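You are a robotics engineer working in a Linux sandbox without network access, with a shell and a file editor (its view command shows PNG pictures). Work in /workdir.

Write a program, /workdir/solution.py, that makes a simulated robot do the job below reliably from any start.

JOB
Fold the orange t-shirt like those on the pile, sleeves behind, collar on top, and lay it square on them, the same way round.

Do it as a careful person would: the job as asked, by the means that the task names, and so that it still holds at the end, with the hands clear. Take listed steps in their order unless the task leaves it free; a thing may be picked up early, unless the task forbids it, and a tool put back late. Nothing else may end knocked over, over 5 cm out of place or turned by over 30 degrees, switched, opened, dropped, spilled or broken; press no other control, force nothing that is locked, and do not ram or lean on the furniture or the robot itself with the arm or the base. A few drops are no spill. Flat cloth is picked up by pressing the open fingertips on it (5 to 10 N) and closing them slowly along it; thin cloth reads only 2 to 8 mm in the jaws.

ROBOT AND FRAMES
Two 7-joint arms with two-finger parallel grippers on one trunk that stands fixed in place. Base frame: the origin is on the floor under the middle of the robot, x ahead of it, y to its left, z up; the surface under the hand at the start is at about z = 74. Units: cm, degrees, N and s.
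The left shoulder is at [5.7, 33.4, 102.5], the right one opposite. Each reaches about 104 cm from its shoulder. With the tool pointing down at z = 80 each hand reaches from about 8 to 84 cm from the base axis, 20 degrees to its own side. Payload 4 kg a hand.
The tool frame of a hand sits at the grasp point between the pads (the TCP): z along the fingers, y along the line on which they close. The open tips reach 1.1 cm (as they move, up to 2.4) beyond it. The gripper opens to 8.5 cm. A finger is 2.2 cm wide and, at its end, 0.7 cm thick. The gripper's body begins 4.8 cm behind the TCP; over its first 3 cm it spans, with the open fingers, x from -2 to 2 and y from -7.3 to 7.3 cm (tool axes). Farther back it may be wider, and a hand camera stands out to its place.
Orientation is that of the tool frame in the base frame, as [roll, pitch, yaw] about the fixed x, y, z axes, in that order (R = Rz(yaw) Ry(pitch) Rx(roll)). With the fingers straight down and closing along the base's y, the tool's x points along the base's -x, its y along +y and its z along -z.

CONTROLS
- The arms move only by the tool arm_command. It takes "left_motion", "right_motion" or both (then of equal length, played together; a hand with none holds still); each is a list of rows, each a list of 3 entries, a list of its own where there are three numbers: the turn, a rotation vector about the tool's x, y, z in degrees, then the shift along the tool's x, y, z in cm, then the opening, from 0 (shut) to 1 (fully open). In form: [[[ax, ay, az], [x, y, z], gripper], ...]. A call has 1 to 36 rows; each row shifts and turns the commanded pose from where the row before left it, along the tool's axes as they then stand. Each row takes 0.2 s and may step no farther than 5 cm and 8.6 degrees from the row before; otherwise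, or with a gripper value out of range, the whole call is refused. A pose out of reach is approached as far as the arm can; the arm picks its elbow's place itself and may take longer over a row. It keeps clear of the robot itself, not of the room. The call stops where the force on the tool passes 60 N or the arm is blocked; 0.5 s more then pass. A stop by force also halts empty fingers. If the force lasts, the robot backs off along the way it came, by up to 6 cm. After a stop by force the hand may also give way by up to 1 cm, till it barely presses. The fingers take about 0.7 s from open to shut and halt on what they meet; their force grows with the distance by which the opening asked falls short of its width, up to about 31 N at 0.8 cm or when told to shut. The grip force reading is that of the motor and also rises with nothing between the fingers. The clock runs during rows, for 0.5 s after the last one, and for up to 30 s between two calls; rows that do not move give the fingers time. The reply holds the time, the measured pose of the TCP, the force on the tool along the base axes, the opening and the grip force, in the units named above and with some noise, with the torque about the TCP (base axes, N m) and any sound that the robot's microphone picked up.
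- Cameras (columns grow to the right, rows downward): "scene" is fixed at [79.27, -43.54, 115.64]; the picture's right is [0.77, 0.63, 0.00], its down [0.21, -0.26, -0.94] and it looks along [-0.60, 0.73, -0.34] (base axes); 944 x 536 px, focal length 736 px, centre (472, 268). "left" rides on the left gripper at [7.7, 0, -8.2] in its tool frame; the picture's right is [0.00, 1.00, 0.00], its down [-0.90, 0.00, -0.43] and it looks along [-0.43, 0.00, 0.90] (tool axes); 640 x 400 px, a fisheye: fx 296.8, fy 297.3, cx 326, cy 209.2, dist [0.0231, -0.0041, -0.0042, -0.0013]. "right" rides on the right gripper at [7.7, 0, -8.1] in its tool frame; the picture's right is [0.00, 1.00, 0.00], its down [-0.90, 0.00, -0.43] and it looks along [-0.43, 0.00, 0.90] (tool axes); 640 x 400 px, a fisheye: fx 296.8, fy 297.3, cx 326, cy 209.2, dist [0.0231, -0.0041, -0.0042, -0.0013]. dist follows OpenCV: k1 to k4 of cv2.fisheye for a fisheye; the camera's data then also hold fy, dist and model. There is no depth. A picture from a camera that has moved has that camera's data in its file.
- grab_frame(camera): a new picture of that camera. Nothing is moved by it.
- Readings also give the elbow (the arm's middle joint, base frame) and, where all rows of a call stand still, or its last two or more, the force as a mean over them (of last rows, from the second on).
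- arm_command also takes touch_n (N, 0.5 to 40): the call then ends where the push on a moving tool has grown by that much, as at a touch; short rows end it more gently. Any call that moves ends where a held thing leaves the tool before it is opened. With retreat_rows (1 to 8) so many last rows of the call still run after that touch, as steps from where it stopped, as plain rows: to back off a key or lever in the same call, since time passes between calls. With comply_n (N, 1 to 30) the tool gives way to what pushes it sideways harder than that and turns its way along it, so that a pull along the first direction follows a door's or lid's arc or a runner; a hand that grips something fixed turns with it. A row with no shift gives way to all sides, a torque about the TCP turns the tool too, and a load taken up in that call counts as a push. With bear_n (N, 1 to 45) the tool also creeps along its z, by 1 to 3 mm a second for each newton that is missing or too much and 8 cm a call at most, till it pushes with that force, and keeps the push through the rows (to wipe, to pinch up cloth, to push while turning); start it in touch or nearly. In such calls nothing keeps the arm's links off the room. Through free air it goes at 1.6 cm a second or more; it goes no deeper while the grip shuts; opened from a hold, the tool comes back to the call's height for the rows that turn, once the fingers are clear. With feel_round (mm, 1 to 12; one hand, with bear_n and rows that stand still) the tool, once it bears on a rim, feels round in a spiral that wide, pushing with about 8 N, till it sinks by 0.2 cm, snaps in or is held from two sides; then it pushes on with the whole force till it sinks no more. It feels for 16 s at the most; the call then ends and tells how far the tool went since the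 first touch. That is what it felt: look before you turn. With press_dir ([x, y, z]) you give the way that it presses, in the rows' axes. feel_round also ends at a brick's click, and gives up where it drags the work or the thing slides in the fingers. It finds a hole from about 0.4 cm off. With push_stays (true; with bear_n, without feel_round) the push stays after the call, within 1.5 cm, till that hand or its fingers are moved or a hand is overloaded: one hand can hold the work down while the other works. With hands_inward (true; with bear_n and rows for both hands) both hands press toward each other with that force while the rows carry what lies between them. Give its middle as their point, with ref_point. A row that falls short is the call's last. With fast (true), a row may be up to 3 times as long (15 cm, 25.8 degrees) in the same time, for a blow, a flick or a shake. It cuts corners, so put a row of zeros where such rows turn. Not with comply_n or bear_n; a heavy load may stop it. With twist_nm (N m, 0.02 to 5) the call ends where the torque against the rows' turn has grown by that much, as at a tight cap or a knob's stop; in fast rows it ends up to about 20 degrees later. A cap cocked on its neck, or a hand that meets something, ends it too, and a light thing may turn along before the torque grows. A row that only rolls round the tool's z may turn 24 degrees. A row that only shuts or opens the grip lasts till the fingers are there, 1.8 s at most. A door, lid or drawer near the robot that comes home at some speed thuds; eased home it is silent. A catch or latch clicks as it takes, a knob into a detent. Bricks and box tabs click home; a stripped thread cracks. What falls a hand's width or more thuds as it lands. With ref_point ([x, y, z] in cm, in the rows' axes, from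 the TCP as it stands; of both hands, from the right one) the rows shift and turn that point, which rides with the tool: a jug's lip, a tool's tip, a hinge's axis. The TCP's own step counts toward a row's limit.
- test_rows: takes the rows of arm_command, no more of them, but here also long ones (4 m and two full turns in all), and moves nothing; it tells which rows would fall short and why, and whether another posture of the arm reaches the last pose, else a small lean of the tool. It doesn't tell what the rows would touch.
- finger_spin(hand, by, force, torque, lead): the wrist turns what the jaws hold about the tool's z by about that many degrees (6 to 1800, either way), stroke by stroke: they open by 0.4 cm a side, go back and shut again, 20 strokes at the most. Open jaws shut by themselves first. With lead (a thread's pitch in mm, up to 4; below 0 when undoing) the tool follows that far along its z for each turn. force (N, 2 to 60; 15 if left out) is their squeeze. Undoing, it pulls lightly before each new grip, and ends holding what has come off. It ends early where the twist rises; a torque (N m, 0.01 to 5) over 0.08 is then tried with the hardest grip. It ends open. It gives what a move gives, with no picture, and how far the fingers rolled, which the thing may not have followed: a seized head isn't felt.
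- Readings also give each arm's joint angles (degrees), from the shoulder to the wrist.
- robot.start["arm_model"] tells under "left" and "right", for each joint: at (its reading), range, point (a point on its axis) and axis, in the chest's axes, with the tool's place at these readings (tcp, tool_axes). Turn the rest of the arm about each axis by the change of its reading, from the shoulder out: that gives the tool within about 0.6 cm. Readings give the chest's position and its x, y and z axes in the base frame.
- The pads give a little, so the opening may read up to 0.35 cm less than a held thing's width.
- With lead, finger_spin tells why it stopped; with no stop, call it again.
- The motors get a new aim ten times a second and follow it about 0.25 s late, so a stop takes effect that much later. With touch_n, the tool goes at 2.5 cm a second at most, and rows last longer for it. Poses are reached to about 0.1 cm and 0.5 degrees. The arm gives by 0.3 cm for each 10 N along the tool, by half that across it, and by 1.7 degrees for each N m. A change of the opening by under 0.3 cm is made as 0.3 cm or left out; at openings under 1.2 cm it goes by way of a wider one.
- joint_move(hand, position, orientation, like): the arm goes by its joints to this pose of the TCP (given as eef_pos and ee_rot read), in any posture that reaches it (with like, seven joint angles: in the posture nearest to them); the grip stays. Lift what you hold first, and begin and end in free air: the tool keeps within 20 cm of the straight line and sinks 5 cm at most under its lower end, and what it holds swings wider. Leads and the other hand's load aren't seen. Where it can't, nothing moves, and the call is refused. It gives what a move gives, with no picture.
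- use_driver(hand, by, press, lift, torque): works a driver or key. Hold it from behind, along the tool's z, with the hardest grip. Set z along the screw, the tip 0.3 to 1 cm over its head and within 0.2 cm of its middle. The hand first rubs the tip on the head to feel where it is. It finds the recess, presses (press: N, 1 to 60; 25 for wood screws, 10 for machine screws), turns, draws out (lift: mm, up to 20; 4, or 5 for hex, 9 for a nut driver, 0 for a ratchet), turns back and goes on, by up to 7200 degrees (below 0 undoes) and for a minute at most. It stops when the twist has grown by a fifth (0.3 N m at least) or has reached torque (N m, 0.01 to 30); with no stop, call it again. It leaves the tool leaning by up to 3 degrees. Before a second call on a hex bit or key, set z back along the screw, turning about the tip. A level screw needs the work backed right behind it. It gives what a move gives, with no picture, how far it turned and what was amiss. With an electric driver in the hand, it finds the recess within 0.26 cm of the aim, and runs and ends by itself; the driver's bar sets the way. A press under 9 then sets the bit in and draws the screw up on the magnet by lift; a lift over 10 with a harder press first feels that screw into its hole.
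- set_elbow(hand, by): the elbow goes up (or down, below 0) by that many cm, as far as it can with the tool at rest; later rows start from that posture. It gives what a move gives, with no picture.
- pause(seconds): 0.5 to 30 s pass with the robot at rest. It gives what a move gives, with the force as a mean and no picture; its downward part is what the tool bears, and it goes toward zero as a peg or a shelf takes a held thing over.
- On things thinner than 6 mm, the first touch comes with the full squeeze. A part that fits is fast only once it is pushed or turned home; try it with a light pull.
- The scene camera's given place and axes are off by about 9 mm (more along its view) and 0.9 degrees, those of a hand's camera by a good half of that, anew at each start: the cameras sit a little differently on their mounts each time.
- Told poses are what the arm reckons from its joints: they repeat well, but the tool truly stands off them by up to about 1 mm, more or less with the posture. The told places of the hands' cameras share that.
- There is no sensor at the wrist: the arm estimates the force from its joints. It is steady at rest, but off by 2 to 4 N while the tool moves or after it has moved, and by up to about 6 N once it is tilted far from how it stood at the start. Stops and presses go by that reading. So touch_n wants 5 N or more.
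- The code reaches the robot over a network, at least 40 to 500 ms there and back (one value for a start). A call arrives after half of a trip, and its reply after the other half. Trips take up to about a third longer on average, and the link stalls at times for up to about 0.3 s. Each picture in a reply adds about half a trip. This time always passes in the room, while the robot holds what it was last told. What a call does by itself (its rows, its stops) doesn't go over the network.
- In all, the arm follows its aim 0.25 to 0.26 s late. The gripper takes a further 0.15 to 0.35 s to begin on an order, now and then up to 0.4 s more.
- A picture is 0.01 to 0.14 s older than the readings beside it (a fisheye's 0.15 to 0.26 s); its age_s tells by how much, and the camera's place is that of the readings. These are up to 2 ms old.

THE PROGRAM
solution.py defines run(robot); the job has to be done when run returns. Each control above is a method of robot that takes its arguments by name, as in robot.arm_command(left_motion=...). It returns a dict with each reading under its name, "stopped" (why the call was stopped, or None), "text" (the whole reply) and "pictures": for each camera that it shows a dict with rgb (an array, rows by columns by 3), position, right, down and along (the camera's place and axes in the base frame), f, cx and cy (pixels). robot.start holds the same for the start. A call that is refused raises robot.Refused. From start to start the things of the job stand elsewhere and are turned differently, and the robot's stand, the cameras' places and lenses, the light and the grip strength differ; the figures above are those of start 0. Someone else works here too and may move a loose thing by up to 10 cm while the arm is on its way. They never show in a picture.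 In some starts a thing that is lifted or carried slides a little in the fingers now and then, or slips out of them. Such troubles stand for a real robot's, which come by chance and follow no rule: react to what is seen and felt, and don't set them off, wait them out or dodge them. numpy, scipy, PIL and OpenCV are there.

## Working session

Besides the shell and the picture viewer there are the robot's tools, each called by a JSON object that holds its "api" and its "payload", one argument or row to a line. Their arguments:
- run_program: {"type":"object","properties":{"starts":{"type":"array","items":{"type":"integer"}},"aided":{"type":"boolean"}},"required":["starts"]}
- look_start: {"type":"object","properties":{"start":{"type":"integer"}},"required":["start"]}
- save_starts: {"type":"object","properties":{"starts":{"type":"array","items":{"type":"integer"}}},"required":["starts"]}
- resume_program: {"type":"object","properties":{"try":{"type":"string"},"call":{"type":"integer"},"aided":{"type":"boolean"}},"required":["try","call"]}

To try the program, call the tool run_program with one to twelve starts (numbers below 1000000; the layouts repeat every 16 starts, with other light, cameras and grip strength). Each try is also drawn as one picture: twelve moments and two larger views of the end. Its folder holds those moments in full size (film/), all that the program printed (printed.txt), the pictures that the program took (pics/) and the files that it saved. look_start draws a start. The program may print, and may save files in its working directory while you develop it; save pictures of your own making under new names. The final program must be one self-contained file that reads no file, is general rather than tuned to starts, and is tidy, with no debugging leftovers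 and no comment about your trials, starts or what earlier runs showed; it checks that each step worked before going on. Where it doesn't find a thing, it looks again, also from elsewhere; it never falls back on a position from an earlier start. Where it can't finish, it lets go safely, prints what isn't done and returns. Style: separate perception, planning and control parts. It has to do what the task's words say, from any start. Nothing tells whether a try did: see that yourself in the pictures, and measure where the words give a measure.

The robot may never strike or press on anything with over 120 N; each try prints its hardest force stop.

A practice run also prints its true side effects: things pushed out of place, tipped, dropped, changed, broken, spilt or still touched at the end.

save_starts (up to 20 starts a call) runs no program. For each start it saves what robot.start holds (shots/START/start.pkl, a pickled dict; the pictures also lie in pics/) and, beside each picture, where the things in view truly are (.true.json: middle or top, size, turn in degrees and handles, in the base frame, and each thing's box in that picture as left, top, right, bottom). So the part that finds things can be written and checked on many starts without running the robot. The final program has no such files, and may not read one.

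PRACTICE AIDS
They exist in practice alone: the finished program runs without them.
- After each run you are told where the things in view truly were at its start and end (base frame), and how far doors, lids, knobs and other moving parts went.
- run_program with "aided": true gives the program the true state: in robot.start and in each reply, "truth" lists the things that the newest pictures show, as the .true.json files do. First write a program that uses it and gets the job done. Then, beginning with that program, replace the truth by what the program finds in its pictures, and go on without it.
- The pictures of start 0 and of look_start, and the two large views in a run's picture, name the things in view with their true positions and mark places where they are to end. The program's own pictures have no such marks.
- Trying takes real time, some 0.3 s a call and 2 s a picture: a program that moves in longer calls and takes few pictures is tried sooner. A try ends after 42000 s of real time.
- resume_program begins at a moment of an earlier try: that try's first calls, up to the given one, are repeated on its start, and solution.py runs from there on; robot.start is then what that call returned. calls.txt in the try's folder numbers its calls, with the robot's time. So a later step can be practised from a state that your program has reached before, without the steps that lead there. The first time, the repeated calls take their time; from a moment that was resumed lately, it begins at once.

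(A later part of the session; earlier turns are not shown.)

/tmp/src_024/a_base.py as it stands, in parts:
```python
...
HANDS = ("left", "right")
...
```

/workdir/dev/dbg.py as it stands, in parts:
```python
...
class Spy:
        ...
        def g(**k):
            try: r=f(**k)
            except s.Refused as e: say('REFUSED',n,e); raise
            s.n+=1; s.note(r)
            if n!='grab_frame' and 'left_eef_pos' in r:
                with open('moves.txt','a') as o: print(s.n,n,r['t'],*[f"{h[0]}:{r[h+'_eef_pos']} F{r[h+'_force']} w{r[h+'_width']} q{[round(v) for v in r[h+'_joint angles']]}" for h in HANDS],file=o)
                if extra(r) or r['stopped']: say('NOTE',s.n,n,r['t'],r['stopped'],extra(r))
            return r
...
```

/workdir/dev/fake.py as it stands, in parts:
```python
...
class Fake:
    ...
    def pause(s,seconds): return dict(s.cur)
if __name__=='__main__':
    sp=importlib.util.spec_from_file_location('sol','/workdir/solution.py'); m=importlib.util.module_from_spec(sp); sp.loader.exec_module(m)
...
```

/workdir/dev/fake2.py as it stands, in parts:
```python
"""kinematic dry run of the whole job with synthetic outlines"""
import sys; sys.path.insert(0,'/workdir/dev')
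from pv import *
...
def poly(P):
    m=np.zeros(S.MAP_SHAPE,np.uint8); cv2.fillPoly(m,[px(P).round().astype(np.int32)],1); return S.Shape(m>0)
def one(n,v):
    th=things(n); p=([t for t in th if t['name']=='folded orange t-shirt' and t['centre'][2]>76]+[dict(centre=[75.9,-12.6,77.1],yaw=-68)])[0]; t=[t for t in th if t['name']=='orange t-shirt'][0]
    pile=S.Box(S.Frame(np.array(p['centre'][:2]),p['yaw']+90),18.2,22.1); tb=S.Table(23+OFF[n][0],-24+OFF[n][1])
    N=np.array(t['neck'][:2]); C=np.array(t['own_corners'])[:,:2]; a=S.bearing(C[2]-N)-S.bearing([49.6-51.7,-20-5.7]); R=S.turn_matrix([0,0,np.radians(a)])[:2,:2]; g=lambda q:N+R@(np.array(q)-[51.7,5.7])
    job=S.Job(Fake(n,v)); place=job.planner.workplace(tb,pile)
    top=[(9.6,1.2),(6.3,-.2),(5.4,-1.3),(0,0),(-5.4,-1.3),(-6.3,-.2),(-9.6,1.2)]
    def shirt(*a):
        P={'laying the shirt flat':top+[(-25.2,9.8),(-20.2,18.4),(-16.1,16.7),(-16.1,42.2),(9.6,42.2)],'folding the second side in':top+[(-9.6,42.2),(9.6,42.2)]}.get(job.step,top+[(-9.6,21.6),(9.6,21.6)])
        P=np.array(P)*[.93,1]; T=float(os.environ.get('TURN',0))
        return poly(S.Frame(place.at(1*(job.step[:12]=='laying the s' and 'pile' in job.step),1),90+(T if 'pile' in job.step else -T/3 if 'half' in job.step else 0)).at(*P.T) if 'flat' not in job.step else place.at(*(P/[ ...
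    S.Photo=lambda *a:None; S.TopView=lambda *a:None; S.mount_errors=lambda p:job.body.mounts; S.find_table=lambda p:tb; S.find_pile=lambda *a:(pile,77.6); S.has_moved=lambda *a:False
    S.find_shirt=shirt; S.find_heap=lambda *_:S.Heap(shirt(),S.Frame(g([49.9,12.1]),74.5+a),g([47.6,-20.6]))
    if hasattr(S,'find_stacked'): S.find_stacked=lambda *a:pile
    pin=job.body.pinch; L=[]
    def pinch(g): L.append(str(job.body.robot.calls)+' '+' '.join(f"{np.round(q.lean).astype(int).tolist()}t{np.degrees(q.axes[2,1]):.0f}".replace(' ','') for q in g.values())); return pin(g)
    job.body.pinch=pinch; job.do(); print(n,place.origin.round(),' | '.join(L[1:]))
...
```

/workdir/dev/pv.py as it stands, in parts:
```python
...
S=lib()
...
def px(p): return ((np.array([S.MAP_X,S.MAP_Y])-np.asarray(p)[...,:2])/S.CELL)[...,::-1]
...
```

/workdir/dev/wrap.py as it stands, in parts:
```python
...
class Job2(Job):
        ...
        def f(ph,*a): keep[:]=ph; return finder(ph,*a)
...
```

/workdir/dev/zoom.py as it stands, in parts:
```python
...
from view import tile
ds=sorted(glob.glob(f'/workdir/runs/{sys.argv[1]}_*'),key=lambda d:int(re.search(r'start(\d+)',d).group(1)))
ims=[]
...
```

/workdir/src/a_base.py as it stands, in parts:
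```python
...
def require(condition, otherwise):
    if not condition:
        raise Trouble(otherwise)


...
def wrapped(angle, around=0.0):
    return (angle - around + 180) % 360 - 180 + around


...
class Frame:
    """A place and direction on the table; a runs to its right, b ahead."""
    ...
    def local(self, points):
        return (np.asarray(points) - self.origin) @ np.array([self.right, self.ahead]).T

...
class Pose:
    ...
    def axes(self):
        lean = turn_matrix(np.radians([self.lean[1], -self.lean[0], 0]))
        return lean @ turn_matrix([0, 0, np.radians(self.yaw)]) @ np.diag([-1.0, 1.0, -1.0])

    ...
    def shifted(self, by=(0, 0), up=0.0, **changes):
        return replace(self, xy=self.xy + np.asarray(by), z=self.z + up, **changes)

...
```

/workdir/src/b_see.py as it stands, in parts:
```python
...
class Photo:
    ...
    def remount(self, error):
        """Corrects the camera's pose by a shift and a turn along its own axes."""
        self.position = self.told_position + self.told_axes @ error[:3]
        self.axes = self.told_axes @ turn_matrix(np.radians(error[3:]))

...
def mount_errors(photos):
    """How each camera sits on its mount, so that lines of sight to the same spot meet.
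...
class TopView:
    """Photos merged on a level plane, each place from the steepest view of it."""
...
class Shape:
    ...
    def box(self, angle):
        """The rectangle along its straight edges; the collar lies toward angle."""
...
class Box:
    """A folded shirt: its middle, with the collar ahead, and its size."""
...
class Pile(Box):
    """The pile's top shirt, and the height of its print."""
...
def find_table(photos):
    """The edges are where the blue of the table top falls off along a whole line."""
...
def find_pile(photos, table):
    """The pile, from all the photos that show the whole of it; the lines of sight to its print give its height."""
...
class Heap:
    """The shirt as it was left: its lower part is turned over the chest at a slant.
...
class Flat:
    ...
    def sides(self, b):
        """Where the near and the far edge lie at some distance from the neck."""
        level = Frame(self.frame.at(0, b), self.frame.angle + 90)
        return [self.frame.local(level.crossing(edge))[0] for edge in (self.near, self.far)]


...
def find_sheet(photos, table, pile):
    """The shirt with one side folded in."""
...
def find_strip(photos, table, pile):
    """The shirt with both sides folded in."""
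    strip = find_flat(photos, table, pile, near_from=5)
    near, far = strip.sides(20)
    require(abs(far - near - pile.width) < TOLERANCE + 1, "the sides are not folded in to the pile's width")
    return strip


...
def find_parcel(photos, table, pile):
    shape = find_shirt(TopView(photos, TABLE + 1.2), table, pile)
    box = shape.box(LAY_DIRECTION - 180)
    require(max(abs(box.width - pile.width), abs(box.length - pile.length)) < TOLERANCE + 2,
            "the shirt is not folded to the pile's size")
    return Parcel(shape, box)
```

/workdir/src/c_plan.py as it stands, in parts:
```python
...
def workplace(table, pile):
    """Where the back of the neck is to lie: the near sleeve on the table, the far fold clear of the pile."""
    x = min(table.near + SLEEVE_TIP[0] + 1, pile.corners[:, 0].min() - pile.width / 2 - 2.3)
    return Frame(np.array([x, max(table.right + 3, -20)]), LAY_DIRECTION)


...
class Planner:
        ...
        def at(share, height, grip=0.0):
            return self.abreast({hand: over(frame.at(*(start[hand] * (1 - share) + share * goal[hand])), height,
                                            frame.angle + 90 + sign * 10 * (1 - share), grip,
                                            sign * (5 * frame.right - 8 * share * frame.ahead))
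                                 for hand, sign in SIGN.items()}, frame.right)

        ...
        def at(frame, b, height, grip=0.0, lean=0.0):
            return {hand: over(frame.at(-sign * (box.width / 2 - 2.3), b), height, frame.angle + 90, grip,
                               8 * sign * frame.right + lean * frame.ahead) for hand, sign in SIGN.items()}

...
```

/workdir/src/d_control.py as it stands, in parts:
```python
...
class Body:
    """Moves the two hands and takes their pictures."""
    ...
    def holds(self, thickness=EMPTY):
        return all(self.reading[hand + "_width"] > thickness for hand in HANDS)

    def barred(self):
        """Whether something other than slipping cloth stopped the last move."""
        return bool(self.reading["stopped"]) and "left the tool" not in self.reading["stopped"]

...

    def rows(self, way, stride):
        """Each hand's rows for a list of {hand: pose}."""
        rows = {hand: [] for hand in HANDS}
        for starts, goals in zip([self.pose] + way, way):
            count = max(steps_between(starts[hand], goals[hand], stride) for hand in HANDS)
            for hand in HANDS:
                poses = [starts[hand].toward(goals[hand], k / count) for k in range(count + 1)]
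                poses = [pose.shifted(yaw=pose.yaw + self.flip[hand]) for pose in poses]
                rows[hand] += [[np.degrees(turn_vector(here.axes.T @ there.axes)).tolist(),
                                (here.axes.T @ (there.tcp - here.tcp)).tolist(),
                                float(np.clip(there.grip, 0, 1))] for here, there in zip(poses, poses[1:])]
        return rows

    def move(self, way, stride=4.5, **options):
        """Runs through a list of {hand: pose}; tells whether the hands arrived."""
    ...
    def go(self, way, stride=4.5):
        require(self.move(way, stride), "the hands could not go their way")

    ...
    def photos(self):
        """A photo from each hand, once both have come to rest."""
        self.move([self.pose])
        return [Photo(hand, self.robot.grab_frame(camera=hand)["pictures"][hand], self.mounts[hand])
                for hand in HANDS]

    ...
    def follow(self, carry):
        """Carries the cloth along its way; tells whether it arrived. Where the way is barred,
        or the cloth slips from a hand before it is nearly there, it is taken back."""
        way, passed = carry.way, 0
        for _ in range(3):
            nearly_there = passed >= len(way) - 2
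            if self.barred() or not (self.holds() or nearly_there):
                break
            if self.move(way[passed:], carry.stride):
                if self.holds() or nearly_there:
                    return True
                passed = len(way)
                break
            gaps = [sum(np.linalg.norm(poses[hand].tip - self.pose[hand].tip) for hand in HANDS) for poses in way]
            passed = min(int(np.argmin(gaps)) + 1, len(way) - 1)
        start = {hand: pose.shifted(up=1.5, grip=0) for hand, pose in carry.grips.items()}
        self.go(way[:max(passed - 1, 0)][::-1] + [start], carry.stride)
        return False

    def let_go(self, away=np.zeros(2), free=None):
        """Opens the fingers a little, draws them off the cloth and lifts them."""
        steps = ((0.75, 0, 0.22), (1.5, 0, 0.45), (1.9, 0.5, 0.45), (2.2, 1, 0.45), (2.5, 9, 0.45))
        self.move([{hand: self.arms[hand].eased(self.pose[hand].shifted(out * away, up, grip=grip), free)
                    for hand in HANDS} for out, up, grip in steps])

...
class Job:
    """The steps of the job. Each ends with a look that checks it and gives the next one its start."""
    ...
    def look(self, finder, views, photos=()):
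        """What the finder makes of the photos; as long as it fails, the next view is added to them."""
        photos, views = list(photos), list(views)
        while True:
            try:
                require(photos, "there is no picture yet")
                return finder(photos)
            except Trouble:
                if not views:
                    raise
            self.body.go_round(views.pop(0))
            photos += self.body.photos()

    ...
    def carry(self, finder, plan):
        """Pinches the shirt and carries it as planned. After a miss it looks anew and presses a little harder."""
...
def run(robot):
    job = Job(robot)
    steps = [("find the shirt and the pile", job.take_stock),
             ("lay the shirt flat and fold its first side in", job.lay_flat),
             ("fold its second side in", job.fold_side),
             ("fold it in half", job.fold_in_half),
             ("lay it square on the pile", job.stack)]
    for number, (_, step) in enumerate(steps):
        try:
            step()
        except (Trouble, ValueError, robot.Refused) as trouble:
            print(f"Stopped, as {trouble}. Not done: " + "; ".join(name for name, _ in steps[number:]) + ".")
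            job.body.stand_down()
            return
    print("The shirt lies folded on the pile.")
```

```bash
cd /workdir && python3 - <<'E'
def sub(f,a,b):
    t=open(f).read(); assert t.count(a)==1,(f,a,t.count(a)); open(f,'w').write(t.replace(a,b))
D='src/d_control.py'
t=open(D).read(); i=t.index('        way, passed = carry.way, 0\n'); j=t.index('    def let_go(')
open(D,'w').write(t[:i]+'''        way, passed, nearly_there = carry.way, 0, False
        while passed < len(way):
            if self.move(way[passed:], carry.stride):
                passed = len(way)
            else:
                passed = max(passed + 1, min(self.nearest(way) + 1, len(way) - 1))
                nearly_there = passed >= len(way) - 2
            if self.barred() or not (self.holds() or nearly_there):
                start = {hand: pose.shifted(up=1.5, grip=0) for hand, pose in carry.grips.items()}
                self.go(way[:passed - 1][::-1] + [start], carry.stride)
                return False
        return True

'''+t[j:])
sub(D,'''    def rows(self, way, stride):''','''    def nearest(self, way):
        """Which point of a way the hands are closest to."""
        return int(np.argmin([sum(np.linalg.norm(poses[hand].tip - self.pose[hand].tip) for hand in HANDS)
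                              for poses in way]))

    def rows(self, way, stride):''')
sub(D,"away=np.zeros(2), free","away=0.0, free")
sub(D,'''            try:
                require(photos, "there is no picture yet")
                return finder(photos)
            except Trouble:
                if not views:
                    raise
''','''            if photos:
                try:
                    return finder(photos)
                except Trouble:
                    if not views:
                        raise
''')
F='dev/fake2.py'
sub(F,"pile=S.Box(S.Frame(np.array(p['centre'][:2]),p['yaw']+90),18.2,22.1)","pile=S.Pile(S.Frame(np.array(p['centre'][:2]),p['yaw']+90),17.8,22.1,77.6)")
t=open(F).read(); i=t.index('    job=S.Job(Fake')
open(F,'w').write(t[:i]+'''    R_=Fake(n,v); R_.start.setdefault('stopped',None); place=S.workplace(tb,pile); st={'k':0}
    top=[(9.6,1.2),(6.3,-.2),(5.4,-1.3),(0,0),(-5.4,-1.3),(-6.3,-.2),(-9.6,1.2)]
    def shirt(*a):
        k=st['k']; P={0:top+[(-9.6,21.6),(9.6,21.6)],1:top+[(-25.2,9.8),(-20.2,18.4),(-16.1,16.7),(-16.1,42.2),(9.6,42.2)],2:top+[(-9.6,42.2),(9.6,42.2)]}.get(k,top+[(-9.6,21.6),(9.6,21.6)])
        P=np.array(P)*[.93,1]; T=float(os.environ.get('TURN',0))
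        return poly(S.Frame(place.at(1*(k>2),1),90+(T if k>2 else -T/3 if k==2 else 0)).at(*P.T) if k!=1 else place.at(*(P/[.93,1]).T))
    S.Photo=lambda *a:None; S.TopView=lambda *a:None; S.mount_errors=lambda p:dict.fromkeys(S.HANDS,np.zeros(6)); S.find_table=lambda p:tb; S.find_pile=lambda *a:S.replace(pile,top=77.6+3*(st['k']>3)); S.has_moved=lambda *a:False
    S.find_shirt=shirt; S.find_heap=lambda *_:S.Heap(shirt(),S.Frame(g([49.9,12.1]),74.5+a),g([47.6,-20.6]))
    L=[]
    def pinch(b,g,th): L.append(str(b.robot.calls)+' '+' '.join(f"{np.round(q.lean).astype(int).tolist()}t{np.degrees(q.axes[2,1]):.0f}".replace(' ','') for q in g.values())); return PIN(b,g,0.1)
    def follow(b,c):
        ok=FOL(b,c); st['k']+=ok; return ok
    S.Body.pinch=pinch; S.Body.follow=follow; S.run(R_); print(n,place.origin.round(),' | '.join(L[1:]))
PIN,FOL=S.Body.pinch,S.Body.follow
if __name__=='__main__':
  for n in sys.argv[1:]:
    if n!='-v': one(int(n),'-v' in sys.argv)
''')
E
cat > dev/off.py <<'E'
"""off.py RUN : offline perception on the pictures of a run of the final program; writes top_*.png and one line per start"""
import sys; sys.path.insert(0,'/workdir/dev')
from pv import *
from multiprocessing import Pool
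def r1(*v): return str(np.round(np.hstack(v),1).tolist()).replace(' ','')
def save(d,tag,ph,z,c,hx,hy,k=1,lines=()):
    im=(S.TopView(ph,z).rgb*.85).clip(0,255).astype(np.uint8); o=px(np.array(c)+[hx,hy]).round()
    M=np.array([[k,0,-k*o[0]],[0,k,-k*o[1]]],float); im=cv2.warpAffine(im,M,(int(2*hy/S.CELL*k),int(2*hx/S.CELL*k)),flags=cv2.INTER_CUBIC)
    for L in lines: cv2.polylines(im,[((px(L)-o)*k).round().astype(np.int32)],True,(0,255,0),1)
    cv2.imwrite(f'/workdir/runs/{d}/top_{tag}.png',im[...,::-1])
def one(d):
    P=[p for p in photos(d) if not p.name.startswith('000')]; o=[d.split('start')[1],f'n{len(P)//2}']
    try:
        m=S.mount_errors(P[:6]); [p.remount(m[p.hand]) for p in P]; tb=S.find_table(P[:6]); pile=S.find_pile(P[:6],tb); c=S.workplace(tb,pile).at(0,20); g=lambda i:P[2*i:2*i+2]
        save(d,'h',P[:6],74.8,c,27,32)
        if len(P)==24:
            for t,i in (('a',4),('b',6),('c',9)): save(d,t,g(i),74.8,c,27,32)
            a=S.find_sheet(g(4),tb,pile); b=S.find_strip(g(6),tb,pile); o+=['L',r1(a.length,b.length),'S',r1(b.sides(4),b.sides(40))]
        pile=S.find_pile(g(len(P)//2-4),tb); q=S.find_parcel(g(len(P)//2-3),tb,pile); o+=['P',r1(q.box.frame.angle+90,q.box.width,q.box.length)]
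        save(d,'d',P[-2:],79.5,pile.frame.origin,16,16,2.5,[pile.corners]); f=S.find_pile(P[-2:],tb)
        o+=['F',r1(pile.frame.local(f.frame.origin),S.wrapped(f.frame.angle-pile.frame.angle),f.width-pile.width,f.length-pile.length,f.top-pile.top),'miss',r1(np.abs(pile.frame.local(f.corners)-pile.frame.local(pile.corners)).max())]
    except Exception as e: o.append(repr(e))
    return ' '.join(o)+' '+open(f'/workdir/runs/{d}/printed.txt').read().strip()[:200].replace('The shirt lies folded on the pile.','ok')
if __name__=='__main__':
    ds=sorted((os.path.basename(d) for d in glob.glob(f'/workdir/runs/{sys.argv[1]}_*')),key=lambda d:int(d.split('start')[1]))
    with Pool(4) as p: print('\n'.join(p.map(one,ds)))
E
TURN=6 python3 dev/fake2.py 0 4 11 2>&1 | grep -v q6 | tail -20; python3 dev/off.py 024; python3 dev/off.py 023
```

```text
The shirt lies folded on the pile.
0 [ 47. -20.] 23 [0,0]t0 [0,0]t0 | 33 [14,-1]t2 [5,3]t-4 | 45 [8,1]t0 [-8,-1]t-0
The shirt lies folded on the pile.
4 [ 49. -20.] 23 [0,0]t0 [0,0]t0 | 33 [17,-1]t3 [7,4]t-5 | 45 [8,1]t-0 [-8,-1]t0
The shirt lies folded on the pile.
11 [ 52. -20.] 23 [0,0]t0 [0,0]t0 | 33 [21,-1]t4 [11,5]t-7 | 45 [8,1]t-0 [-8,-1]t0
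0 n12 L [42.7,42.7] S [-8.4,9.0,-8.2,9.0] P [4.5,18.7,22.1] F [0.3,-0.3,-0.3,0.4,-0.6,2.9] miss [0.7] 
1 n12 L [42.6,42.8] S [-9.5,8.2,-7.7,8.2] P [5.8,17.4,21.4] F [-0.1,-0.1,0.7,-0.1,-0.6,3.1] miss [0.5] 
2 n12 L [42.7,42.6] S [-9.2,8.9,-8.1,8.9] P [5.4,18.5,21.7] F [-0.1,-0.2,1.2,0.5,-0.4,3.0] miss [0.6] 
3 n12 L [42.7,42.7] S [-8.5,8.2,-8.4,8.2] P [4.7,17.5,21.7] F [0.1,-1.5,1.6,-0.3,-0.6,2.9] miss [2.1] 
4 n12 L [42.4,42.7] S [-8.9,8.6,-9.0,8.6] P [6.0,18.2,21.5] F [0.5,-0.6,0.6,0.4,-0.2,2.8] miss [0.8] 
5 n12 L [42.4,42.2] S [-9.1,9.4,-7.8,9.4] P [4.7,18.8,21.2] F [0.1,-0.2,1.3,0.9,-0.5,2.9] miss [0.8] 
6 n12 L [42.6,42.5] S [-9.4,8.8,-8.4,8.8] P [11.6,18.5,21.9] F [0.4,-0.3,-1.5,0.0,-0.4,3.1] miss [0.7] 
7 n12 L [42.6,42.4] S [-9.1,8.7,-8.0,8.7] P [5.0,17.5,21.3] F [-0.0,-0.6,-0.3,-0.2,-0.4,3.1] miss [0.8] 
8 n12 L [42.7,42.6] S [-9.3,8.9,-8.1,8.9] P [5.7,18.7,22.1] F [0.7,-1.0,-0.8,0.6,0.3,3.2] miss [1.3] 
9 n12 L [42.6,42.7] S [-9.0,9.0,-8.5,9.0] P [3.7,18.8,21.5] F [0.4,-0.6,-0.5,0.2,-0.5,3.4] miss [0.9] 
10 n12 L [42.5,42.5] S [-10.0,8.3,-7.4,8.3] P [10.2,18.7,21.8] F [0.5,-0.3,1.0,0.8,-0.5,2.9] miss [1.1] 
12 n12 L [42.4,42.4] S [-9.6,9.3,-7.8,9.3] P [7.8,18.7,21.5] F [0.0,-0.9,0.9,0.6,-0.4,3.0] miss [1.2] 
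0 n12 L [42.2,42.3] S [-8.1,9.5,-7.8,9.5] P [5.3,18.9,21.3] F [-0.0,-0.0,2.6,0.5,-0.3,2.8] miss [0.7] 
1 n12 L [42.2,42.4] S [-8.9,9.3,-7.8,9.3] P [2.8,18.0,21.4] F [-0.0,-0.3,-1.9,0.7,-0.2,2.7] miss [0.7] 
2 n12 L [42.5,42.6] S [-9.2,9.0,-7.4,9.0] P [6.3,18.1,21.5] F [0.1,0.1,1.5,-0.0,-0.6,2.9] miss [0.6] 
3 n12 L [42.8,42.7] S [-8.7,9.1,-7.8,9.1] P [3.9,18.5,21.2] F [0.4,-0.8,0.8,0.5,-1.2,3.1] miss [1.5] 
5 n12 L [42.3,42.2] S [-9.0,9.6,-8.2,9.6] P [5.0,18.5,21.6] F [0.5,-0.4,-0.4,0.6,-0.5,3.0] miss [0.9] 
6 n12 L [42.7,42.6] S [-9.2,8.9,-8.7,8.9] P [9.5,19.2,22.3] F [0.8,-0.2,-1.6,0.8,-0.1,3.0] miss [1.5] 
9 n12 L [42.5,42.3] S [-8.9,9.5,-8.3,9.5] P [5.3,19.6,21.7] F [0.2,-0.5,0.8,0.6,-0.7,2.8] miss [1.0] 
10 n12 L [42.3,42.5] S [-9.5,8.7,-8.1,8.7] P [5.4,18.1,21.8] F [0.4,0.1,0.1,0.7,-0.4,2.8] miss [0.8] 
11 n12 L [42.7,42.8] S [-9.3,8.3,-8.0,8.3] P [8.1,18.1,22.2] F [0.6,-0.2,-1.4,0.0,-0.1,3.0] miss [0.9] 
13 n12 L [42.4,42.5] S [-9.0,9.3,-8.5,9.3] P [4.7,19.0,21.8] F [0.0,-0.1,3.2,0.8,-0.1,3.0] miss [1.0] 
14 n12 L [42.3,42.5] S [-8.8,8.7,-8.1,8.7] P [3.7,17.3,21.7] F [0.3,-0.3,-2.3,0.0,-0.5,3.0] miss [1.0] 
15 n12 L [42.2,42.3] S [-9.1,9.0,-8.0,9.0] P [6.3,18.4,21.8] F [0.3,-0.1,0.9,0.1,-0.5,2.9] miss [0.5] 
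```

```bash
cd /workdir && cat src/[a-d]_*.py > solution.py && python3 -c "import solution; print('ok')" && wc -l solution.py && rm -rf __pycache__
```

```text
ok
1106 solution.py
```

{"api": "run_program", "payload": {
  "starts": [1008,2017,3010,4003,5012,6005,7014,8007,9016,10009,11018,12011]
}}

```text
start 1008: the program ran to its end; ended at 197 s after 76 calls; force stops 0; side effects: none; picture: runs/025_start1008/film.png
truly, at the start (base frame, cm): orange t-shirt middle [39.6, 1.7, 74.9], its own corners (two of the hem, then the upper outer ends) [[42.4, 3.5, 74.8], [49.3, 11.9, 75.5], [49.6, -20.0, 74.1], [49.1, 9.2, 74.8]], the middle of its top edge [51.7, 5.8, 74.2], 46% lying open; yellow bar towel middle [70.6, 55.1, 74.4], its own corners [[65.9, 73.7, 74.1], [73.0, 60.1, 74.3], [72.6, 47.0, 74.3], [65.7, 67.0, 74.2]], 44% lying open; o letter block middle [45.8, -33.0, 77.1], turned -109.0 degrees; w letter block middle [38.0, -33.0, 77.1], turned -88.0 degrees; h letter block middle [53.6, -33.0, 77.1], turned -99.0 degrees; r letter block middle [45.8, -40.5, 77.1], turned 83.0 degrees; p letter block middle [38.0, -40.5, 77.1], turned -75.0 degrees; e letter block middle [53.6, -40.5, 77.1], turned -95.0 degrees; folded orange t-shirt middle [70.8, -4.6, 77.1], turned -79.0 degrees; folded orange t-shirt middle [71.8, -3.4, 75.0], turned -81.0 degrees
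truly, at the end (base frame, cm): orange t-shirt middle [69.0, -4.7, 79.5], its own corners (two of the hem, then the upper outer ends) [[74.9, 1.2, 78.7], [78.0, -7.8, 79.1], [72.3, 0.0, 81.1], [74.4, -5.7, 78.6]], the middle of its top edge [80.0, -1.4, 78.3], 28% lying open; h letter block middle [53.6, -33.0, 77.1], turned -99.0 degrees; o letter block middle [45.8, -33.0, 77.1], turned -109.0 degrees; folded orange t-shirt middle [70.8, -4.6, 77.1], turned -79.0 degrees; folded orange t-shirt middle [71.8, -3.4, 75.0], turned -81.0 degrees; e letter block middle [53.6, -40.5, 77.1], turned -95.0 degrees; w letter block middle [38.0, -33.0, 77.1], turned -88.0 degrees; r letter block middle [45.8, -40.5, 77.1], turned 83.0 degrees; p letter block middle [38.0, -40.5, 77.1], turned -75.0 degrees; e letter block middle [53.6, -48.0, 77.1], turned -83.0 degrees; stepped sign base middle [64.0, -48.0, 78.1], turned -90.0 degrees; r letter block middle [45.8, -48.0, 77.1], turned -82.0 degrees; e letter block middle [38.0, -48.0, 77.1], turned 96.0 degrees
The shirt lies folded on the pile.

start 2017: the program ran to its end; ended at 159 s after 76 calls; force stops 0; side effects: none; picture: runs/025_start2017/film.png
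truly, at the start (base frame, cm): orange t-shirt middle [39.8, -3.8, 74.9], its own corners (two of the hem, then the upper outer ends) [[42.8, -2.6, 74.8], [51.2, 4.5, 75.5], [45.8, -27.0, 74.1], [50.5, 1.9, 74.8]], the middle of its top edge [52.5, -2.0, 74.2], 46% lying open; w letter block middle [38.0, -38.0, 77.1], turned -88.0 degrees; o letter block middle [45.8, -38.0, 77.1], turned -109.0 degrees; h letter block middle [53.6, -38.0, 77.1], turned -99.0 degrees; p letter block middle [38.0, -45.5, 77.1], turned -75.0 degrees; r letter block middle [45.8, -45.5, 77.1], turned 83.0 degrees; e letter block middle [53.6, -45.5, 77.1], turned -95.0 degrees; folded orange t-shirt middle [72.0, -5.2, 77.1], turned -106.0 degrees; yellow bar towel middle [70.6, 50.1, 74.4], its own corners [[65.9, 68.7, 74.1], [73.0, 55.1, 74.3], [72.6, 42.0, 74.3], [65.7, 62.0, 74.2]], 44% lying open; folded orange t-shirt middle [73.0, -5.1, 75.0], turned -108.0 degrees
truly, at the end (base frame, cm): orange t-shirt middle [70.5, -4.6, 79.6], its own corners (two of the hem, then the upper outer ends) [[79.3, -2.0, 79.3], [77.4, -11.6, 78.9], [76.4, -4.1, 80.8], [74.3, -9.5, 80.1]], the middle of its top edge [81.2, -7.8, 78.3], 29% lying open; folded orange t-shirt middle [71.1, -5.0, 77.1], turned -106.0 degrees; h letter block middle [53.6, -38.0, 77.1], turned -99.0 degrees; folded orange t-shirt middle [72.1, -5.0, 75.0], turned -108.0 degrees; o letter block middle [45.8, -38.0, 77.1], turned -109.0 degrees; e letter block middle [53.6, -45.5, 77.1], turned -95.0 degrees; w letter block middle [38.0, -38.0, 77.1], turned -88.0 degrees; r letter block middle [45.8, -45.5, 77.1], turned 83.0 degrees; p letter block middle [38.0, -45.5, 77.1], turned -75.0 degrees; e letter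 block middle [53.6, -53.0, 77.1], turned -83.0 degrees; stepped sign base middle [64.0, -53.0, 78.1], turned -90.0 degrees
The shirt lies folded on the pile.

start 3010: the program ran to its end; ended at 158 s after 76 calls; force stops 0; side effects: none; picture: runs/025_start3010/film.png
truly, at the start (base frame, cm): orange t-shirt middle [38.0, -4.5, 74.9], its own corners (two of the hem, then the upper outer ends) [[40.8, -2.9, 74.8], [48.5, 4.9, 75.6], [46.0, -27.0, 74.1], [48.1, 2.2, 74.8]], the middle of its top edge [50.4, -1.4, 74.2], 46% lying open; h letter block middle [53.6, -38.0, 77.1], turned -99.0 degrees; o letter block middle [45.8, -38.0, 77.1], turned -109.0 degrees; w letter block middle [38.0, -38.0, 77.1], turned -88.0 degrees; folded orange t-shirt middle [71.8, -11.9, 77.1], turned -71.0 degrees; e letter block middle [53.6, -45.5, 77.1], turned -95.0 degrees; r letter block middle [45.8, -45.5, 77.1], turned 83.0 degrees; folded orange t-shirt middle [72.6, -11.0, 75.0], turned -73.0 degrees; p letter block middle [38.0, -45.5, 77.1], turned -75.0 degrees; e letter block middle [53.6, -53.0, 77.1], turned -83.0 degrees; r letter block middle [45.8, -53.0, 77.1], turned -82.0 degrees; e letter block middle [38.0, -53.0, 77.1], turned 96.0 degrees
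truly, at the end (base frame, cm): orange t-shirt middle [69.3, -12.6, 79.5], its own corners (two of the hem, then the upper outer ends) [[74.9, -4.1, 78.4], [79.8, -13.5, 79.0], [71.5, -7.1, 80.9], [73.9, -14.1, 79.0]], the middle of its top edge [80.0, -8.8, 78.3], 29% lying open; h letter block middle [53.6, -38.0, 77.1], turned -99.0 degrees; o letter block middle [45.8, -38.0, 77.1], turned -109.0 degrees; folded orange t-shirt middle [71.8, -12.0, 77.1], turned -71.0 degrees; e letter block middle [53.6, -45.5, 77.1], turned -95.0 degrees; folded orange t-shirt middle [72.6, -11.0, 75.0], turned -73.0 degrees; w letter block middle [38.0, -38.0, 77.1], turned -88.0 degrees; r letter block middle [45.8, -45.5, 77.1], turned 83.0 degrees; p letter block middle [38.0, -45.5, 77.1], turned -75.0 degrees; e letter block middle [53.6, -53.0, 77.1], turned -83.0 degrees; stepped sign base middle [64.0, -53.0, 78.1], turned -90.0 degrees; r letter block middle [45.8, -53.0, 77.1], turned -82.0 degrees; e letter block middle [38.0, -53.0, 77.1], turned 96.0 degrees; t letter block middle [53.6, -60.5, 77.1], turned -92.0 degrees
The shirt lies folded on the pile.

start 4003: the program ran to its end; ended at 151 s after 76 calls; force stops 0; side effects: none; picture: runs/025_start4003/film.png
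truly, at the start (base frame, cm): orange t-shirt middle [42.1, 5.6, 74.9], its own corners (two of the hem, then the upper outer ends) [[44.9, 7.2, 74.8], [52.7, 14.9, 75.6], [50.1, -16.9, 74.1], [52.2, 12.3, 74.8]], the middle of its top edge [54.5, 8.6, 74.2], 46% lying open; o letter block middle [45.8, -38.0, 77.1], turned -109.0 degrees; w letter block middle [38.0, -38.0, 77.1], turned -88.0 degrees; h letter block middle [53.6, -38.0, 77.1], turned -99.0 degrees; p letter block middle [38.0, -45.5, 77.1], turned -75.0 degrees; r letter block middle [45.8, -45.5, 77.1], turned 83.0 degrees; folded orange t-shirt middle [71.8, -7.1, 77.1], turned -65.0 degrees; e letter block middle [53.6, -45.5, 77.1], turned -95.0 degrees; folded orange t-shirt middle [72.5, -6.5, 75.0], turned -67.0 degrees
truly, at the end (base frame, cm): orange t-shirt middle [70.3, -7.6, 79.5], its own corners (two of the hem, then the upper outer ends) [[75.1, 1.1, 78.5], [78.2, -9.6, 79.9], [72.6, -1.7, 80.0], [75.5, -7.3, 78.6]], the middle of its top edge [81.3, -2.2, 78.3], 29% lying open; h letter block middle [53.6, -38.0, 77.1], turned -99.0 degrees; folded orange t-shirt middle [71.8, -7.1, 77.1], turned -65.0 degrees; o letter block middle [45.8, -38.0, 77.1], turned -109.0 degrees; folded orange t-shirt middle [72.5, -6.5, 75.0], turned -67.0 degrees; e letter block middle [53.6, -45.5, 77.1], turned -95.0 degrees; w letter block middle [38.0, -38.0, 77.1], turned -88.0 degrees; r letter block middle [45.8, -45.5, 77.1], turned 83.0 degrees; p letter block middle [38.0, -45.5, 77.1], turned -75.0 degrees; e letter block middle [53.6, -53.0, 77.1], turned -83.0 degrees; stepped sign base middle [64.0, -53.0, 78.1], turned -90.0 degrees; r letter block middle [45.8, -53.0, 77.1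], turned -82.0 degrees
The shirt lies folded on the pile.

start 5012: the program ran to its end; ended at 163 s after 76 calls; force stops 0; side effects: none; picture: runs/025_start5012/film.png
truly, at the start (base frame, cm): orange t-shirt middle [39.0, -11.9, 74.9], its own corners (two of the hem, then the upper outer ends) [[41.7, -10.2, 74.8], [48.9, -1.9, 75.5], [48.4, -33.8, 74.1], [48.6, -4.6, 74.8]], the middle of its top edge [51.1, -8.1, 74.2], 46% lying open; h letter block middle [53.6, -48.0, 77.1], turned -99.0 degrees; o letter block middle [45.8, -48.0, 77.1], turned -109.0 degrees; w letter block middle [38.0, -48.0, 77.1], turned -88.0 degrees; e letter block middle [53.6, -55.5, 77.1], turned -95.0 degrees; r letter block middle [45.8, -55.5, 77.1], turned 83.0 degrees; p letter block middle [38.0, -55.5, 77.1], turned -75.0 degrees; e letter block middle [53.6, -63.0, 77.1], turned -83.0 degrees; r letter block middle [45.8, -63.0, 77.1], turned -82.0 degrees; stepped sign base middle [64.0, -63.0, 78.1], turned -90.0 degrees; folded orange t-shirt middle [74.1, -11.5, 77.1], turned -95.0 degrees; e letter block middle [38.0, -63.0, 77.1], turned 95.0 degrees; folded orange t-shirt middle [75.0, -11.7, 75.0], turned -98.0 degrees; t letter block middle [53.6, -70.5, 77.1], turned -92.0 degrees
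truly, at the end (base frame, cm): orange t-shirt middle [72.9, -11.7, 79.4], its own corners (two of the hem, then the upper outer ends) [[82.7, -8.2, 79.1], [82.4, -16.5, 78.8], [77.6, -8.8, 80.6], [76.9, -15.7, 79.3]], the middle of its top edge [83.6, -14.6, 78.3], 28% lying open; folded orange t-shirt middle [74.1, -11.5, 77.1], turned -95.0 degrees; folded orange t-shirt middle [75.0, -11.7, 75.0], turned -98.0 degrees; h letter block middle [53.6, -48.0, 77.1], turned -99.0 degrees; o letter block middle [45.8, -48.0, 77.1], turned -109.0 degrees; e letter block middle [53.6, -55.5, 77.1], turned -95.0 degrees; w letter block middle [38.0, -48.0, 77.1], turned -88.0 degrees; r letter block middle [45.8, -55.5, 77.1], turned 83.0 degrees
The shirt lies folded on the pile.

start 6005: the program ran to its end; ended at 153 s after 76 calls; force stops 0; side effects: none; picture: runs/025_start6005/film.png
truly, at the start (base frame, cm): orange t-shirt middle [33.8, 8.5, 74.9], its own corners (two of the hem, then the upper outer ends) [[36.5, 10.3, 74.9], [43.7, 18.5, 75.5], [43.2, -13.4, 74.1], [43.4, 15.8, 74.8]], the middle of its top edge [46.0, 12.3, 74.2], 46% lying open; h letter block middle [48.6, -28.0, 77.1], turned -99.0 degrees; o letter block middle [40.8, -28.0, 77.1], turned -109.0 degrees; w letter block middle [33.0, -28.0, 77.1], turned -88.0 degrees; folded orange t-shirt middle [71.0, -0.3, 77.1], turned -68.0 degrees; folded orange t-shirt middle [71.8, 0.5, 75.0], turned -71.0 degrees; e letter block middle [48.6, -35.5, 77.1], turned -95.0 degrees; r letter block middle [40.8, -35.5, 77.1], turned 83.0 degrees; p letter block middle [33.0, -35.5, 77.1], turned -75.0 degrees; e letter block middle [48.6, -43.0, 77.1], turned -83.0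 degrees; r letter block middle [40.8, -43.0, 77.1], turned -82.0 degrees
truly, at the end (base frame, cm): orange t-shirt middle [69.5, -1.2, 79.7], its own corners (two of the hem, then the upper outer ends) [[73.5, 7.7, 78.7], [78.3, -2.9, 79.7], [74.1, 4.1, 80.8], [74.0, -3.0, 80.4]], the middle of its top edge [80.3, 2.5, 78.3], 30% lying open; h letter block middle [48.6, -28.0, 77.1], turned -99.0 degrees; folded orange t-shirt middle [71.0, -0.3, 77.1], turned -68.0 degrees; o letter block middle [40.8, -28.0, 77.1], turned -109.0 degrees; folded orange t-shirt middle [71.8, 0.5, 75.0], turned -71.0 degrees; e letter block middle [48.6, -35.5, 77.1], turned -95.0 degrees; r letter block middle [40.8, -35.5, 77.1], turned 83.0 degrees; w letter block middle [33.0, -28.0, 77.1], turned -88.0 degrees; stepped sign base middle [59.0, -43.0, 78.1], turned -90.0 degrees; e letter block middle [48.6, -43.0, 77.1], turned -83.0 degrees; p letter block middle [33.0, -35.5, 77.1], turned -75.0 degrees; r letter block middle [40.8, -43.0, 77.1], turned -82.0 degrees; leaflet middle [80.9, -43.0, 87.3], turned -90.0 degrees
The shirt lies folded on the pile.

start 7014: the program ran to its end; ended at 166 s after 76 calls; force stops 0; side effects: none; picture: runs/025_start7014/film.png
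truly, at the start (base frame, cm): orange t-shirt middle [35.7, -12.6, 74.9], its own corners (two of the hem, then the upper outer ends) [[38.5, -10.8, 74.8], [45.6, -2.5, 75.5], [45.4, -34.4, 74.1], [45.3, -5.2, 74.8]], the middle of its top edge [47.8, -8.7, 74.2], 46% lying open; h letter block middle [48.6, -48.0, 77.1], turned -99.0 degrees; o letter block middle [40.8, -48.0, 77.1], turned -109.0 degrees; e letter block middle [48.6, -55.5, 77.1], turned -95.0 degrees; w letter block middle [33.0, -48.0, 77.1], turned -88.0 degrees; folded orange t-shirt middle [68.3, -21.0, 77.1], turned -74.0 degrees; r letter block middle [40.8, -55.5, 77.1], turned 83.0 degrees; folded orange t-shirt middle [69.2, -19.8, 75.0], turned -76.0 degrees; p letter block middle [33.0, -55.5, 77.1], turned -75.0 degrees; e letter block middle [48.6, -63.0, 77.1], turned -83.0 degrees; r letter block middle [40.8, -63.0, 77.1], turned -82.0 degrees; stepped sign base middle [59.0, -63.0, 78.1], turned -90.0 degrees; e letter block middle [33.0, -63.0, 77.1], turned 96.0 degrees; t letter block middle [48.6, -70.5, 77.1], turned -92.0 degrees
truly, at the end (base frame, cm): orange t-shirt middle [67.2, -21.4, 79.4], its own corners (two of the hem, then the upper outer ends) [[75.0, -14.4, 78.7], [78.2, -24.0, 78.9], [70.2, -16.9, 80.4], [71.3, -24.6, 79.0]], the middle of its top edge [78.2, -18.0, 78.3], 29% lying open; h letter block middle [48.6, -48.0, 77.1], turned -99.0 degrees; o letter block middle [40.8, -48.0, 77.1], turned -109.0 degrees; folded orange t-shirt middle [68.3, -21.0, 77.1], turned -74.0 degrees; e letter block middle [48.6, -55.5, 77.1], turned -95.0 degrees; folded orange t-shirt middle [69.2, -19.8, 75.0], turned -76.0 degrees; w letter block middle [33.0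, -48.0, 77.1], turned -88.0 degrees; r letter block middle [40.8, -55.5, 77.1], turned 83.0 degrees; e letter block middle [48.6, -63.0, 77.1], turned -83.0 degrees; p letter block middle [33.0, -55.5, 77.1], turned -75.0 degrees; stepped sign base middle [59.0, -63.0, 78.1], turned -90.0 degrees; r letter block middle [40.8, -63.0, 77.1], turned -82.0 degrees; e letter block middle [33.0, -63.0, 77.1], turned 96.0 degrees; leaflet middle [80.9, -63.0, 87.3], turned -90.0 degrees
The shirt lies folded on the pile.

start 8007: the program ran to its end; ended at 166 s after 76 calls; force stops 0; side effects: none; picture: runs/025_start8007/film.png
truly, at the start (base frame, cm): orange t-shirt middle [36.0, -6.8, 74.9], its own corners (two of the hem, then the upper outer ends) [[39.0, -5.4, 74.8], [47.0, 2.0, 75.5], [43.0, -29.7, 74.1], [46.4, -0.6, 74.8]], the middle of its top edge [48.5, -4.4, 74.2], 46% lying open; h letter block middle [48.6, -43.0, 77.1], turned -99.0 degrees; o letter block middle [40.8, -43.0, 77.1], turned -109.0 degrees; e letter block middle [48.6, -50.5, 77.1], turned -95.0 degrees; w letter block middle [33.0, -43.0, 77.1], turned -88.0 degrees; r letter block middle [40.8, -50.5, 77.1], turned 83.0 degrees; p letter block middle [33.0, -50.5, 77.1], turned -75.0 degrees; e letter block middle [48.6, -58.0, 77.1], turned -83.0 degrees; folded orange t-shirt middle [68.6, -14.3, 77.1], turned -93.0 degrees; r letter block middle [40.8, -58.0, 77.1], turned -82.0 degrees; folded orange t-shirt middle [69.6, -14.3, 75.0], turned -96.0 degrees; stepped sign base middle [59.0, -58.0, 78.1], turned -90.0 degrees; e letter block middle [33.0, -58.0, 77.1], turned 96.0 degrees; t letter block middle [48.6, -65.5, 77.1], turned -92.0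 degrees
truly, at the end (base frame, cm): orange t-shirt middle [66.7, -14.5, 79.6], its own corners (two of the hem, then the upper outer ends) [[75.4, -12.3, 78.7], [75.6, -20.4, 78.8], [72.2, -11.0, 81.1], [69.5, -19.7, 79.4]], the middle of its top edge [77.5, -15.3, 78.3], 27% lying open; h letter block middle [48.6, -43.0, 77.1], turned -99.0 degrees; folded orange t-shirt middle [68.6, -14.3, 77.1], turned -93.0 degrees; o letter block middle [40.8, -43.0, 77.1], turned -109.0 degrees; folded orange t-shirt middle [69.6, -14.3, 75.0], turned -96.0 degrees; e letter block middle [48.6, -50.5, 77.1], turned -95.0 degrees; w letter block middle [33.0, -43.0, 77.1], turned -88.0 degrees; r letter block middle [40.8, -50.5, 77.1], turned 83.0 degrees; p letter block middle [33.0, -50.5, 77.1], turned -75.0 degrees; stepped sign base middle [59.0, -58.0, 78.1], turned -90.0 degrees; e letter block middle [48.6, -58.0, 77.1], turned -83.0 degrees; r letter block middle [40.8, -58.0, 77.1], turned -82.0 degrees
The shirt lies folded on the pile.

start 9016: the program ran to its end; ended at 153 s after 76 calls; force stops 0; side effects: none; picture: runs/025_start9016/film.png
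truly, at the start (base frame, cm): orange t-shirt middle [34.2, 5.9, 74.9], its own corners (two of the hem, then the upper outer ends) [[37.1, 7.5, 74.8], [44.7, 15.3, 75.5], [42.4, -16.5, 74.1], [44.3, 12.7, 74.8]], the middle of its top edge [46.6, 9.0, 74.2], 46% lying open; h letter block middle [48.6, -38.0, 77.1], turned -99.0 degrees; o letter block middle [40.8, -38.0, 77.1], turned -109.0 degrees; folded orange t-shirt middle [68.3, -3.5, 77.1], turned -87.0 degrees; folded orange t-shirt middle [69.4, -2.9, 75.0], turned -89.0 degrees; w letter block middle [33.0, -38.0, 77.1], turned -88.0 degrees; e letter block middle [48.6, -45.5, 77.1], turned -95.0 degrees; r letter block middle [40.8, -45.5, 77.1], turned 83.0 degrees; p letter block middle [33.0, -45.5, 77.1], turned -75.0 degrees; e letter block middle [48.6, -53.0, 77.1], turned -83.0 degrees; stepped sign base middle [59.0, -53.0, 78.1], turned -90.0 degrees; r letter block middle [40.8, -53.0, 77.1], turned -82.0 degrees
truly, at the end (base frame, cm): orange t-shirt middle [67.3, -3.7, 79.5], its own corners (two of the hem, then the upper outer ends) [[75.7, 1.9, 78.7], [76.7, -11.6, 78.5], [72.9, -0.1, 80.3], [71.3, -6.7, 79.0]], the middle of its top edge [78.8, -3.1, 78.3], 29% lying open; folded orange t-shirt middle [68.2, -3.5, 77.1], turned -87.0 degrees; folded orange t-shirt middle [69.4, -2.9, 75.0], turned -89.0 degrees; h letter block middle [48.6, -38.0, 77.1], turned -99.0 degrees; o letter block middle [40.8, -38.0, 77.1], turned -109.0 degrees; e letter block middle [48.6, -45.5, 77.1], turned -95.0 degrees; w letter block middle [33.0, -38.0, 77.1], turned -88.0 degrees; r letter block middle [40.8, -45.5, 77.1], turned 83.0 degrees; p letter block middle [33.0, -45.5, 77.1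], turned -75.0 degrees
The shirt lies folded on the pile.

start 10009: the program ran to its end; ended at 176 s after 76 calls; force stops 0; side effects: none; picture: runs/025_start10009/film.png
truly, at the start (base frame, cm): orange t-shirt middle [34.5, 4.4, 74.9], its own corners (two of the hem, then the upper outer ends) [[37.2, 6.2, 74.8], [44.1, 14.7, 75.5], [44.7, -17.3, 74.1], [43.9, 12.0, 74.8]], the middle of its top edge [46.6, 8.5, 74.2], 46% lying open; o letter block middle [40.8, -38.0, 77.1], turned -109.0 degrees; h letter block middle [48.6, -38.0, 77.1], turned -99.0 degrees; w letter block middle [33.0, -38.0, 77.1], turned -88.0 degrees; folded orange t-shirt middle [67.2, -12.7, 77.1], turned -71.0 degrees; yellow bar towel middle [65.6, 50.1, 74.4], its own corners [[60.9, 68.7, 74.1], [68.0, 55.1, 74.3], [67.6, 42.0, 74.3], [60.7, 62.0, 74.2]], 44% lying open; r letter block middle [40.8, -45.5, 77.1], turned 83.0 degrees; e letter block middle [48.6, -45.5, 77.1], turned -95.0 degrees; p letter block middle [33.0, -45.5, 77.1], turned -75.0 degrees; folded orange t-shirt middle [68.1, -11.7, 75.0], turned -74.0 degrees
truly, at the end (base frame, cm): orange t-shirt middle [65.4, -13.2, 79.5], its own corners (two of the hem, then the upper outer ends) [[72.4, -6.8, 79.0], [76.9, -16.3, 78.8], [67.3, -8.0, 80.6], [70.0, -14.0, 78.7]], the middle of its top edge [75.8, -9.5, 78.3], 29% lying open; h letter block middle [48.6, -38.0, 77.1], turned -99.0 degrees; o letter block middle [40.8, -38.0, 77.1], turned -109.0 degrees; folded orange t-shirt middle [67.2, -12.7, 77.1], turned -71.0 degrees; e letter block middle [48.6, -45.5, 77.1], turned -95.0 degrees; folded orange t-shirt middle [68.1, -11.7, 75.0], turned -74.0 degrees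; r letter block middle [40.8, -45.5, 77.1], turned 83.0 degrees; w letter block middle [33.0, -38.0, 77.1], turned -88.0 degrees; p letter block middle [33.0, -45.5, 77.1], turned -75.0 degrees; e letter block middle [48.6, -53.0, 77.1], turned -83.0 degrees; stepped sign base middle [59.0, -53.0, 78.1], turned -90.0 degrees; r letter block middle [40.8, -53.0, 77.1], turned -82.0 degrees; e letter block middle [33.0, -53.0, 77.1], turned 96.0 degrees; t letter block middle [48.6, -60.5, 77.1], turned -92.0 degrees; leaflet middle [80.9, -53.0, 87.3], turned -90.0 degrees
The shirt lies folded on the pile.

start 11018: the program ran to its end; ended at 156 s after 76 calls; force stops 0; side effects: none; picture: runs/025_start11018/film.png
truly, at the start (base frame, cm): orange t-shirt middle [38.0, 7.5, 74.9], its own corners (two of the hem, then the upper outer ends) [[40.8, 9.1, 74.8], [48.2, 17.2, 75.5], [46.8, -14.7, 74.1], [47.9, 14.5, 74.8]], the middle of its top edge [50.3, 10.9, 74.2], 46% lying open; o letter block middle [45.8, -28.0, 77.1], turned -109.0 degrees; w letter block middle [38.0, -28.0, 77.1], turned -88.0 degrees; h letter block middle [53.6, -28.0, 77.1], turned -99.0 degrees; r letter block middle [45.8, -35.5, 77.1], turned 83.0 degrees; p letter block middle [38.0, -35.5, 77.1], turned -75.0 degrees; e letter block middle [53.6, -35.5, 77.1], turned -95.0 degrees; folded orange t-shirt middle [74.1, 6.2, 77.1], turned -104.0 degrees; folded orange t-shirt middle [75.1, 6.1, 75.0], turned -106.0 degrees; r letter block middle [45.8, -43.0, 77.1], turned -82.0 degrees; e letter block middle [53.6, -43.0, 77.1], turned -83.0 degrees; e letter block middle [38.0, -43.0, 77.1], turned 96.0 degrees
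truly, at the end (base frame, cm): orange t-shirt middle [72.4, 6.2, 79.4], its own corners (two of the hem, then the upper outer ends) [[82.6, 10.4, 78.6], [80.5, -1.8, 78.9], [78.1, 7.1, 80.9], [76.0, 1.9, 79.2]], the middle of its top edge [82.9, 2.5, 78.3], 30% lying open; folded orange t-shirt middle [74.1, 6.2, 77.1], turned -104.0 degrees; h letter block middle [53.6, -28.0, 77.1], turned -99.0 degrees; folded orange t-shirt middle [75.1, 6.1, 75.0], turned -106.0 degrees; o letter block middle [45.8, -28.0, 77.1], turned -109.0 degrees; e letter block middle [53.6, -35.5, 77.1], turned -95.0 degrees; w letter block middle [38.0, -28.0, 77.1], turned -88.0 degrees; r letter block middle [45.8, -35.5, 77.1], turned 83.0 degrees; p letter block middle [38.0, -35.5, 77.1], turned -75.0 degrees; stepped sign base middle [64.0, -43.0, 78.1], turned -90.0 degrees
The shirt lies folded on the pile.

start 12011: the program ran to its end; ended at 160 s after 76 calls; force stops 0; side effects: none; picture: runs/025_start12011/film.png
truly, at the start (base frame, cm): orange t-shirt middle [43.4, -9.7, 74.9], its own corners (two of the hem, then the upper outer ends) [[46.3, -8.2, 74.8], [54.1, -0.6, 75.5], [51.0, -32.4, 74.1], [53.6, -3.3, 74.8]], the middle of its top edge [55.8, -7.0, 74.2], 46% lying open; w letter block middle [43.0, -48.0, 77.1], turned -88.0 degrees; o letter block middle [50.8, -48.0, 77.1], turned -109.0 degrees; h letter block middle [58.6, -48.0, 77.1], turned -99.0 degrees; p letter block middle [43.0, -55.5, 77.1], turned -75.0 degrees; r letter block middle [50.8, -55.5, 77.1], turned 83.0 degrees; e letter block middle [58.6, -55.5, 77.1], turned -95.0 degrees; r letter block middle [50.8, -63.0, 77.1], turned -82.0 degrees; e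 letter block middle [43.0, -63.0, 77.1], turned 96.0 degrees; e letter block middle [58.6, -63.0, 77.1], turned -83.0 degrees; folded orange t-shirt middle [76.0, -12.4, 77.1], turned -81.0 degrees; folded orange t-shirt middle [77.1, -11.3, 75.0], turned -83.0 degrees
truly, at the end (base frame, cm): orange t-shirt middle [74.4, -12.5, 79.5], its own corners (two of the hem, then the upper outer ends) [[81.8, -6.9, 78.9], [84.9, -17.1, 78.7], [78.8, -7.8, 81.1], [78.6, -14.6, 78.7]], the middle of its top edge [85.3, -9.5, 78.3], 29% lying open; folded orange t-shirt middle [75.5, -12.4, 77.1], turned -79.0 degrees; folded orange t-shirt middle [76.6, -11.2, 75.0], turned -81.0 degrees; h letter block middle [58.6, -48.0, 77.1], turned -99.0 degrees; o letter block middle [50.8, -48.0, 77.1], turned -109.0 degrees; w letter block middle [43.0, -48.0, 77.1], turned -88.0 degrees; e letter block middle [58.6, -55.5, 77.1], turned -95.0 degrees; r letter block middle [50.8, -55.5, 77.1], turned 83.0 degrees; p letter block middle [43.0, -55.5, 77.1], turned -75.0 degrees
The shirt lies folded on the pile.
```

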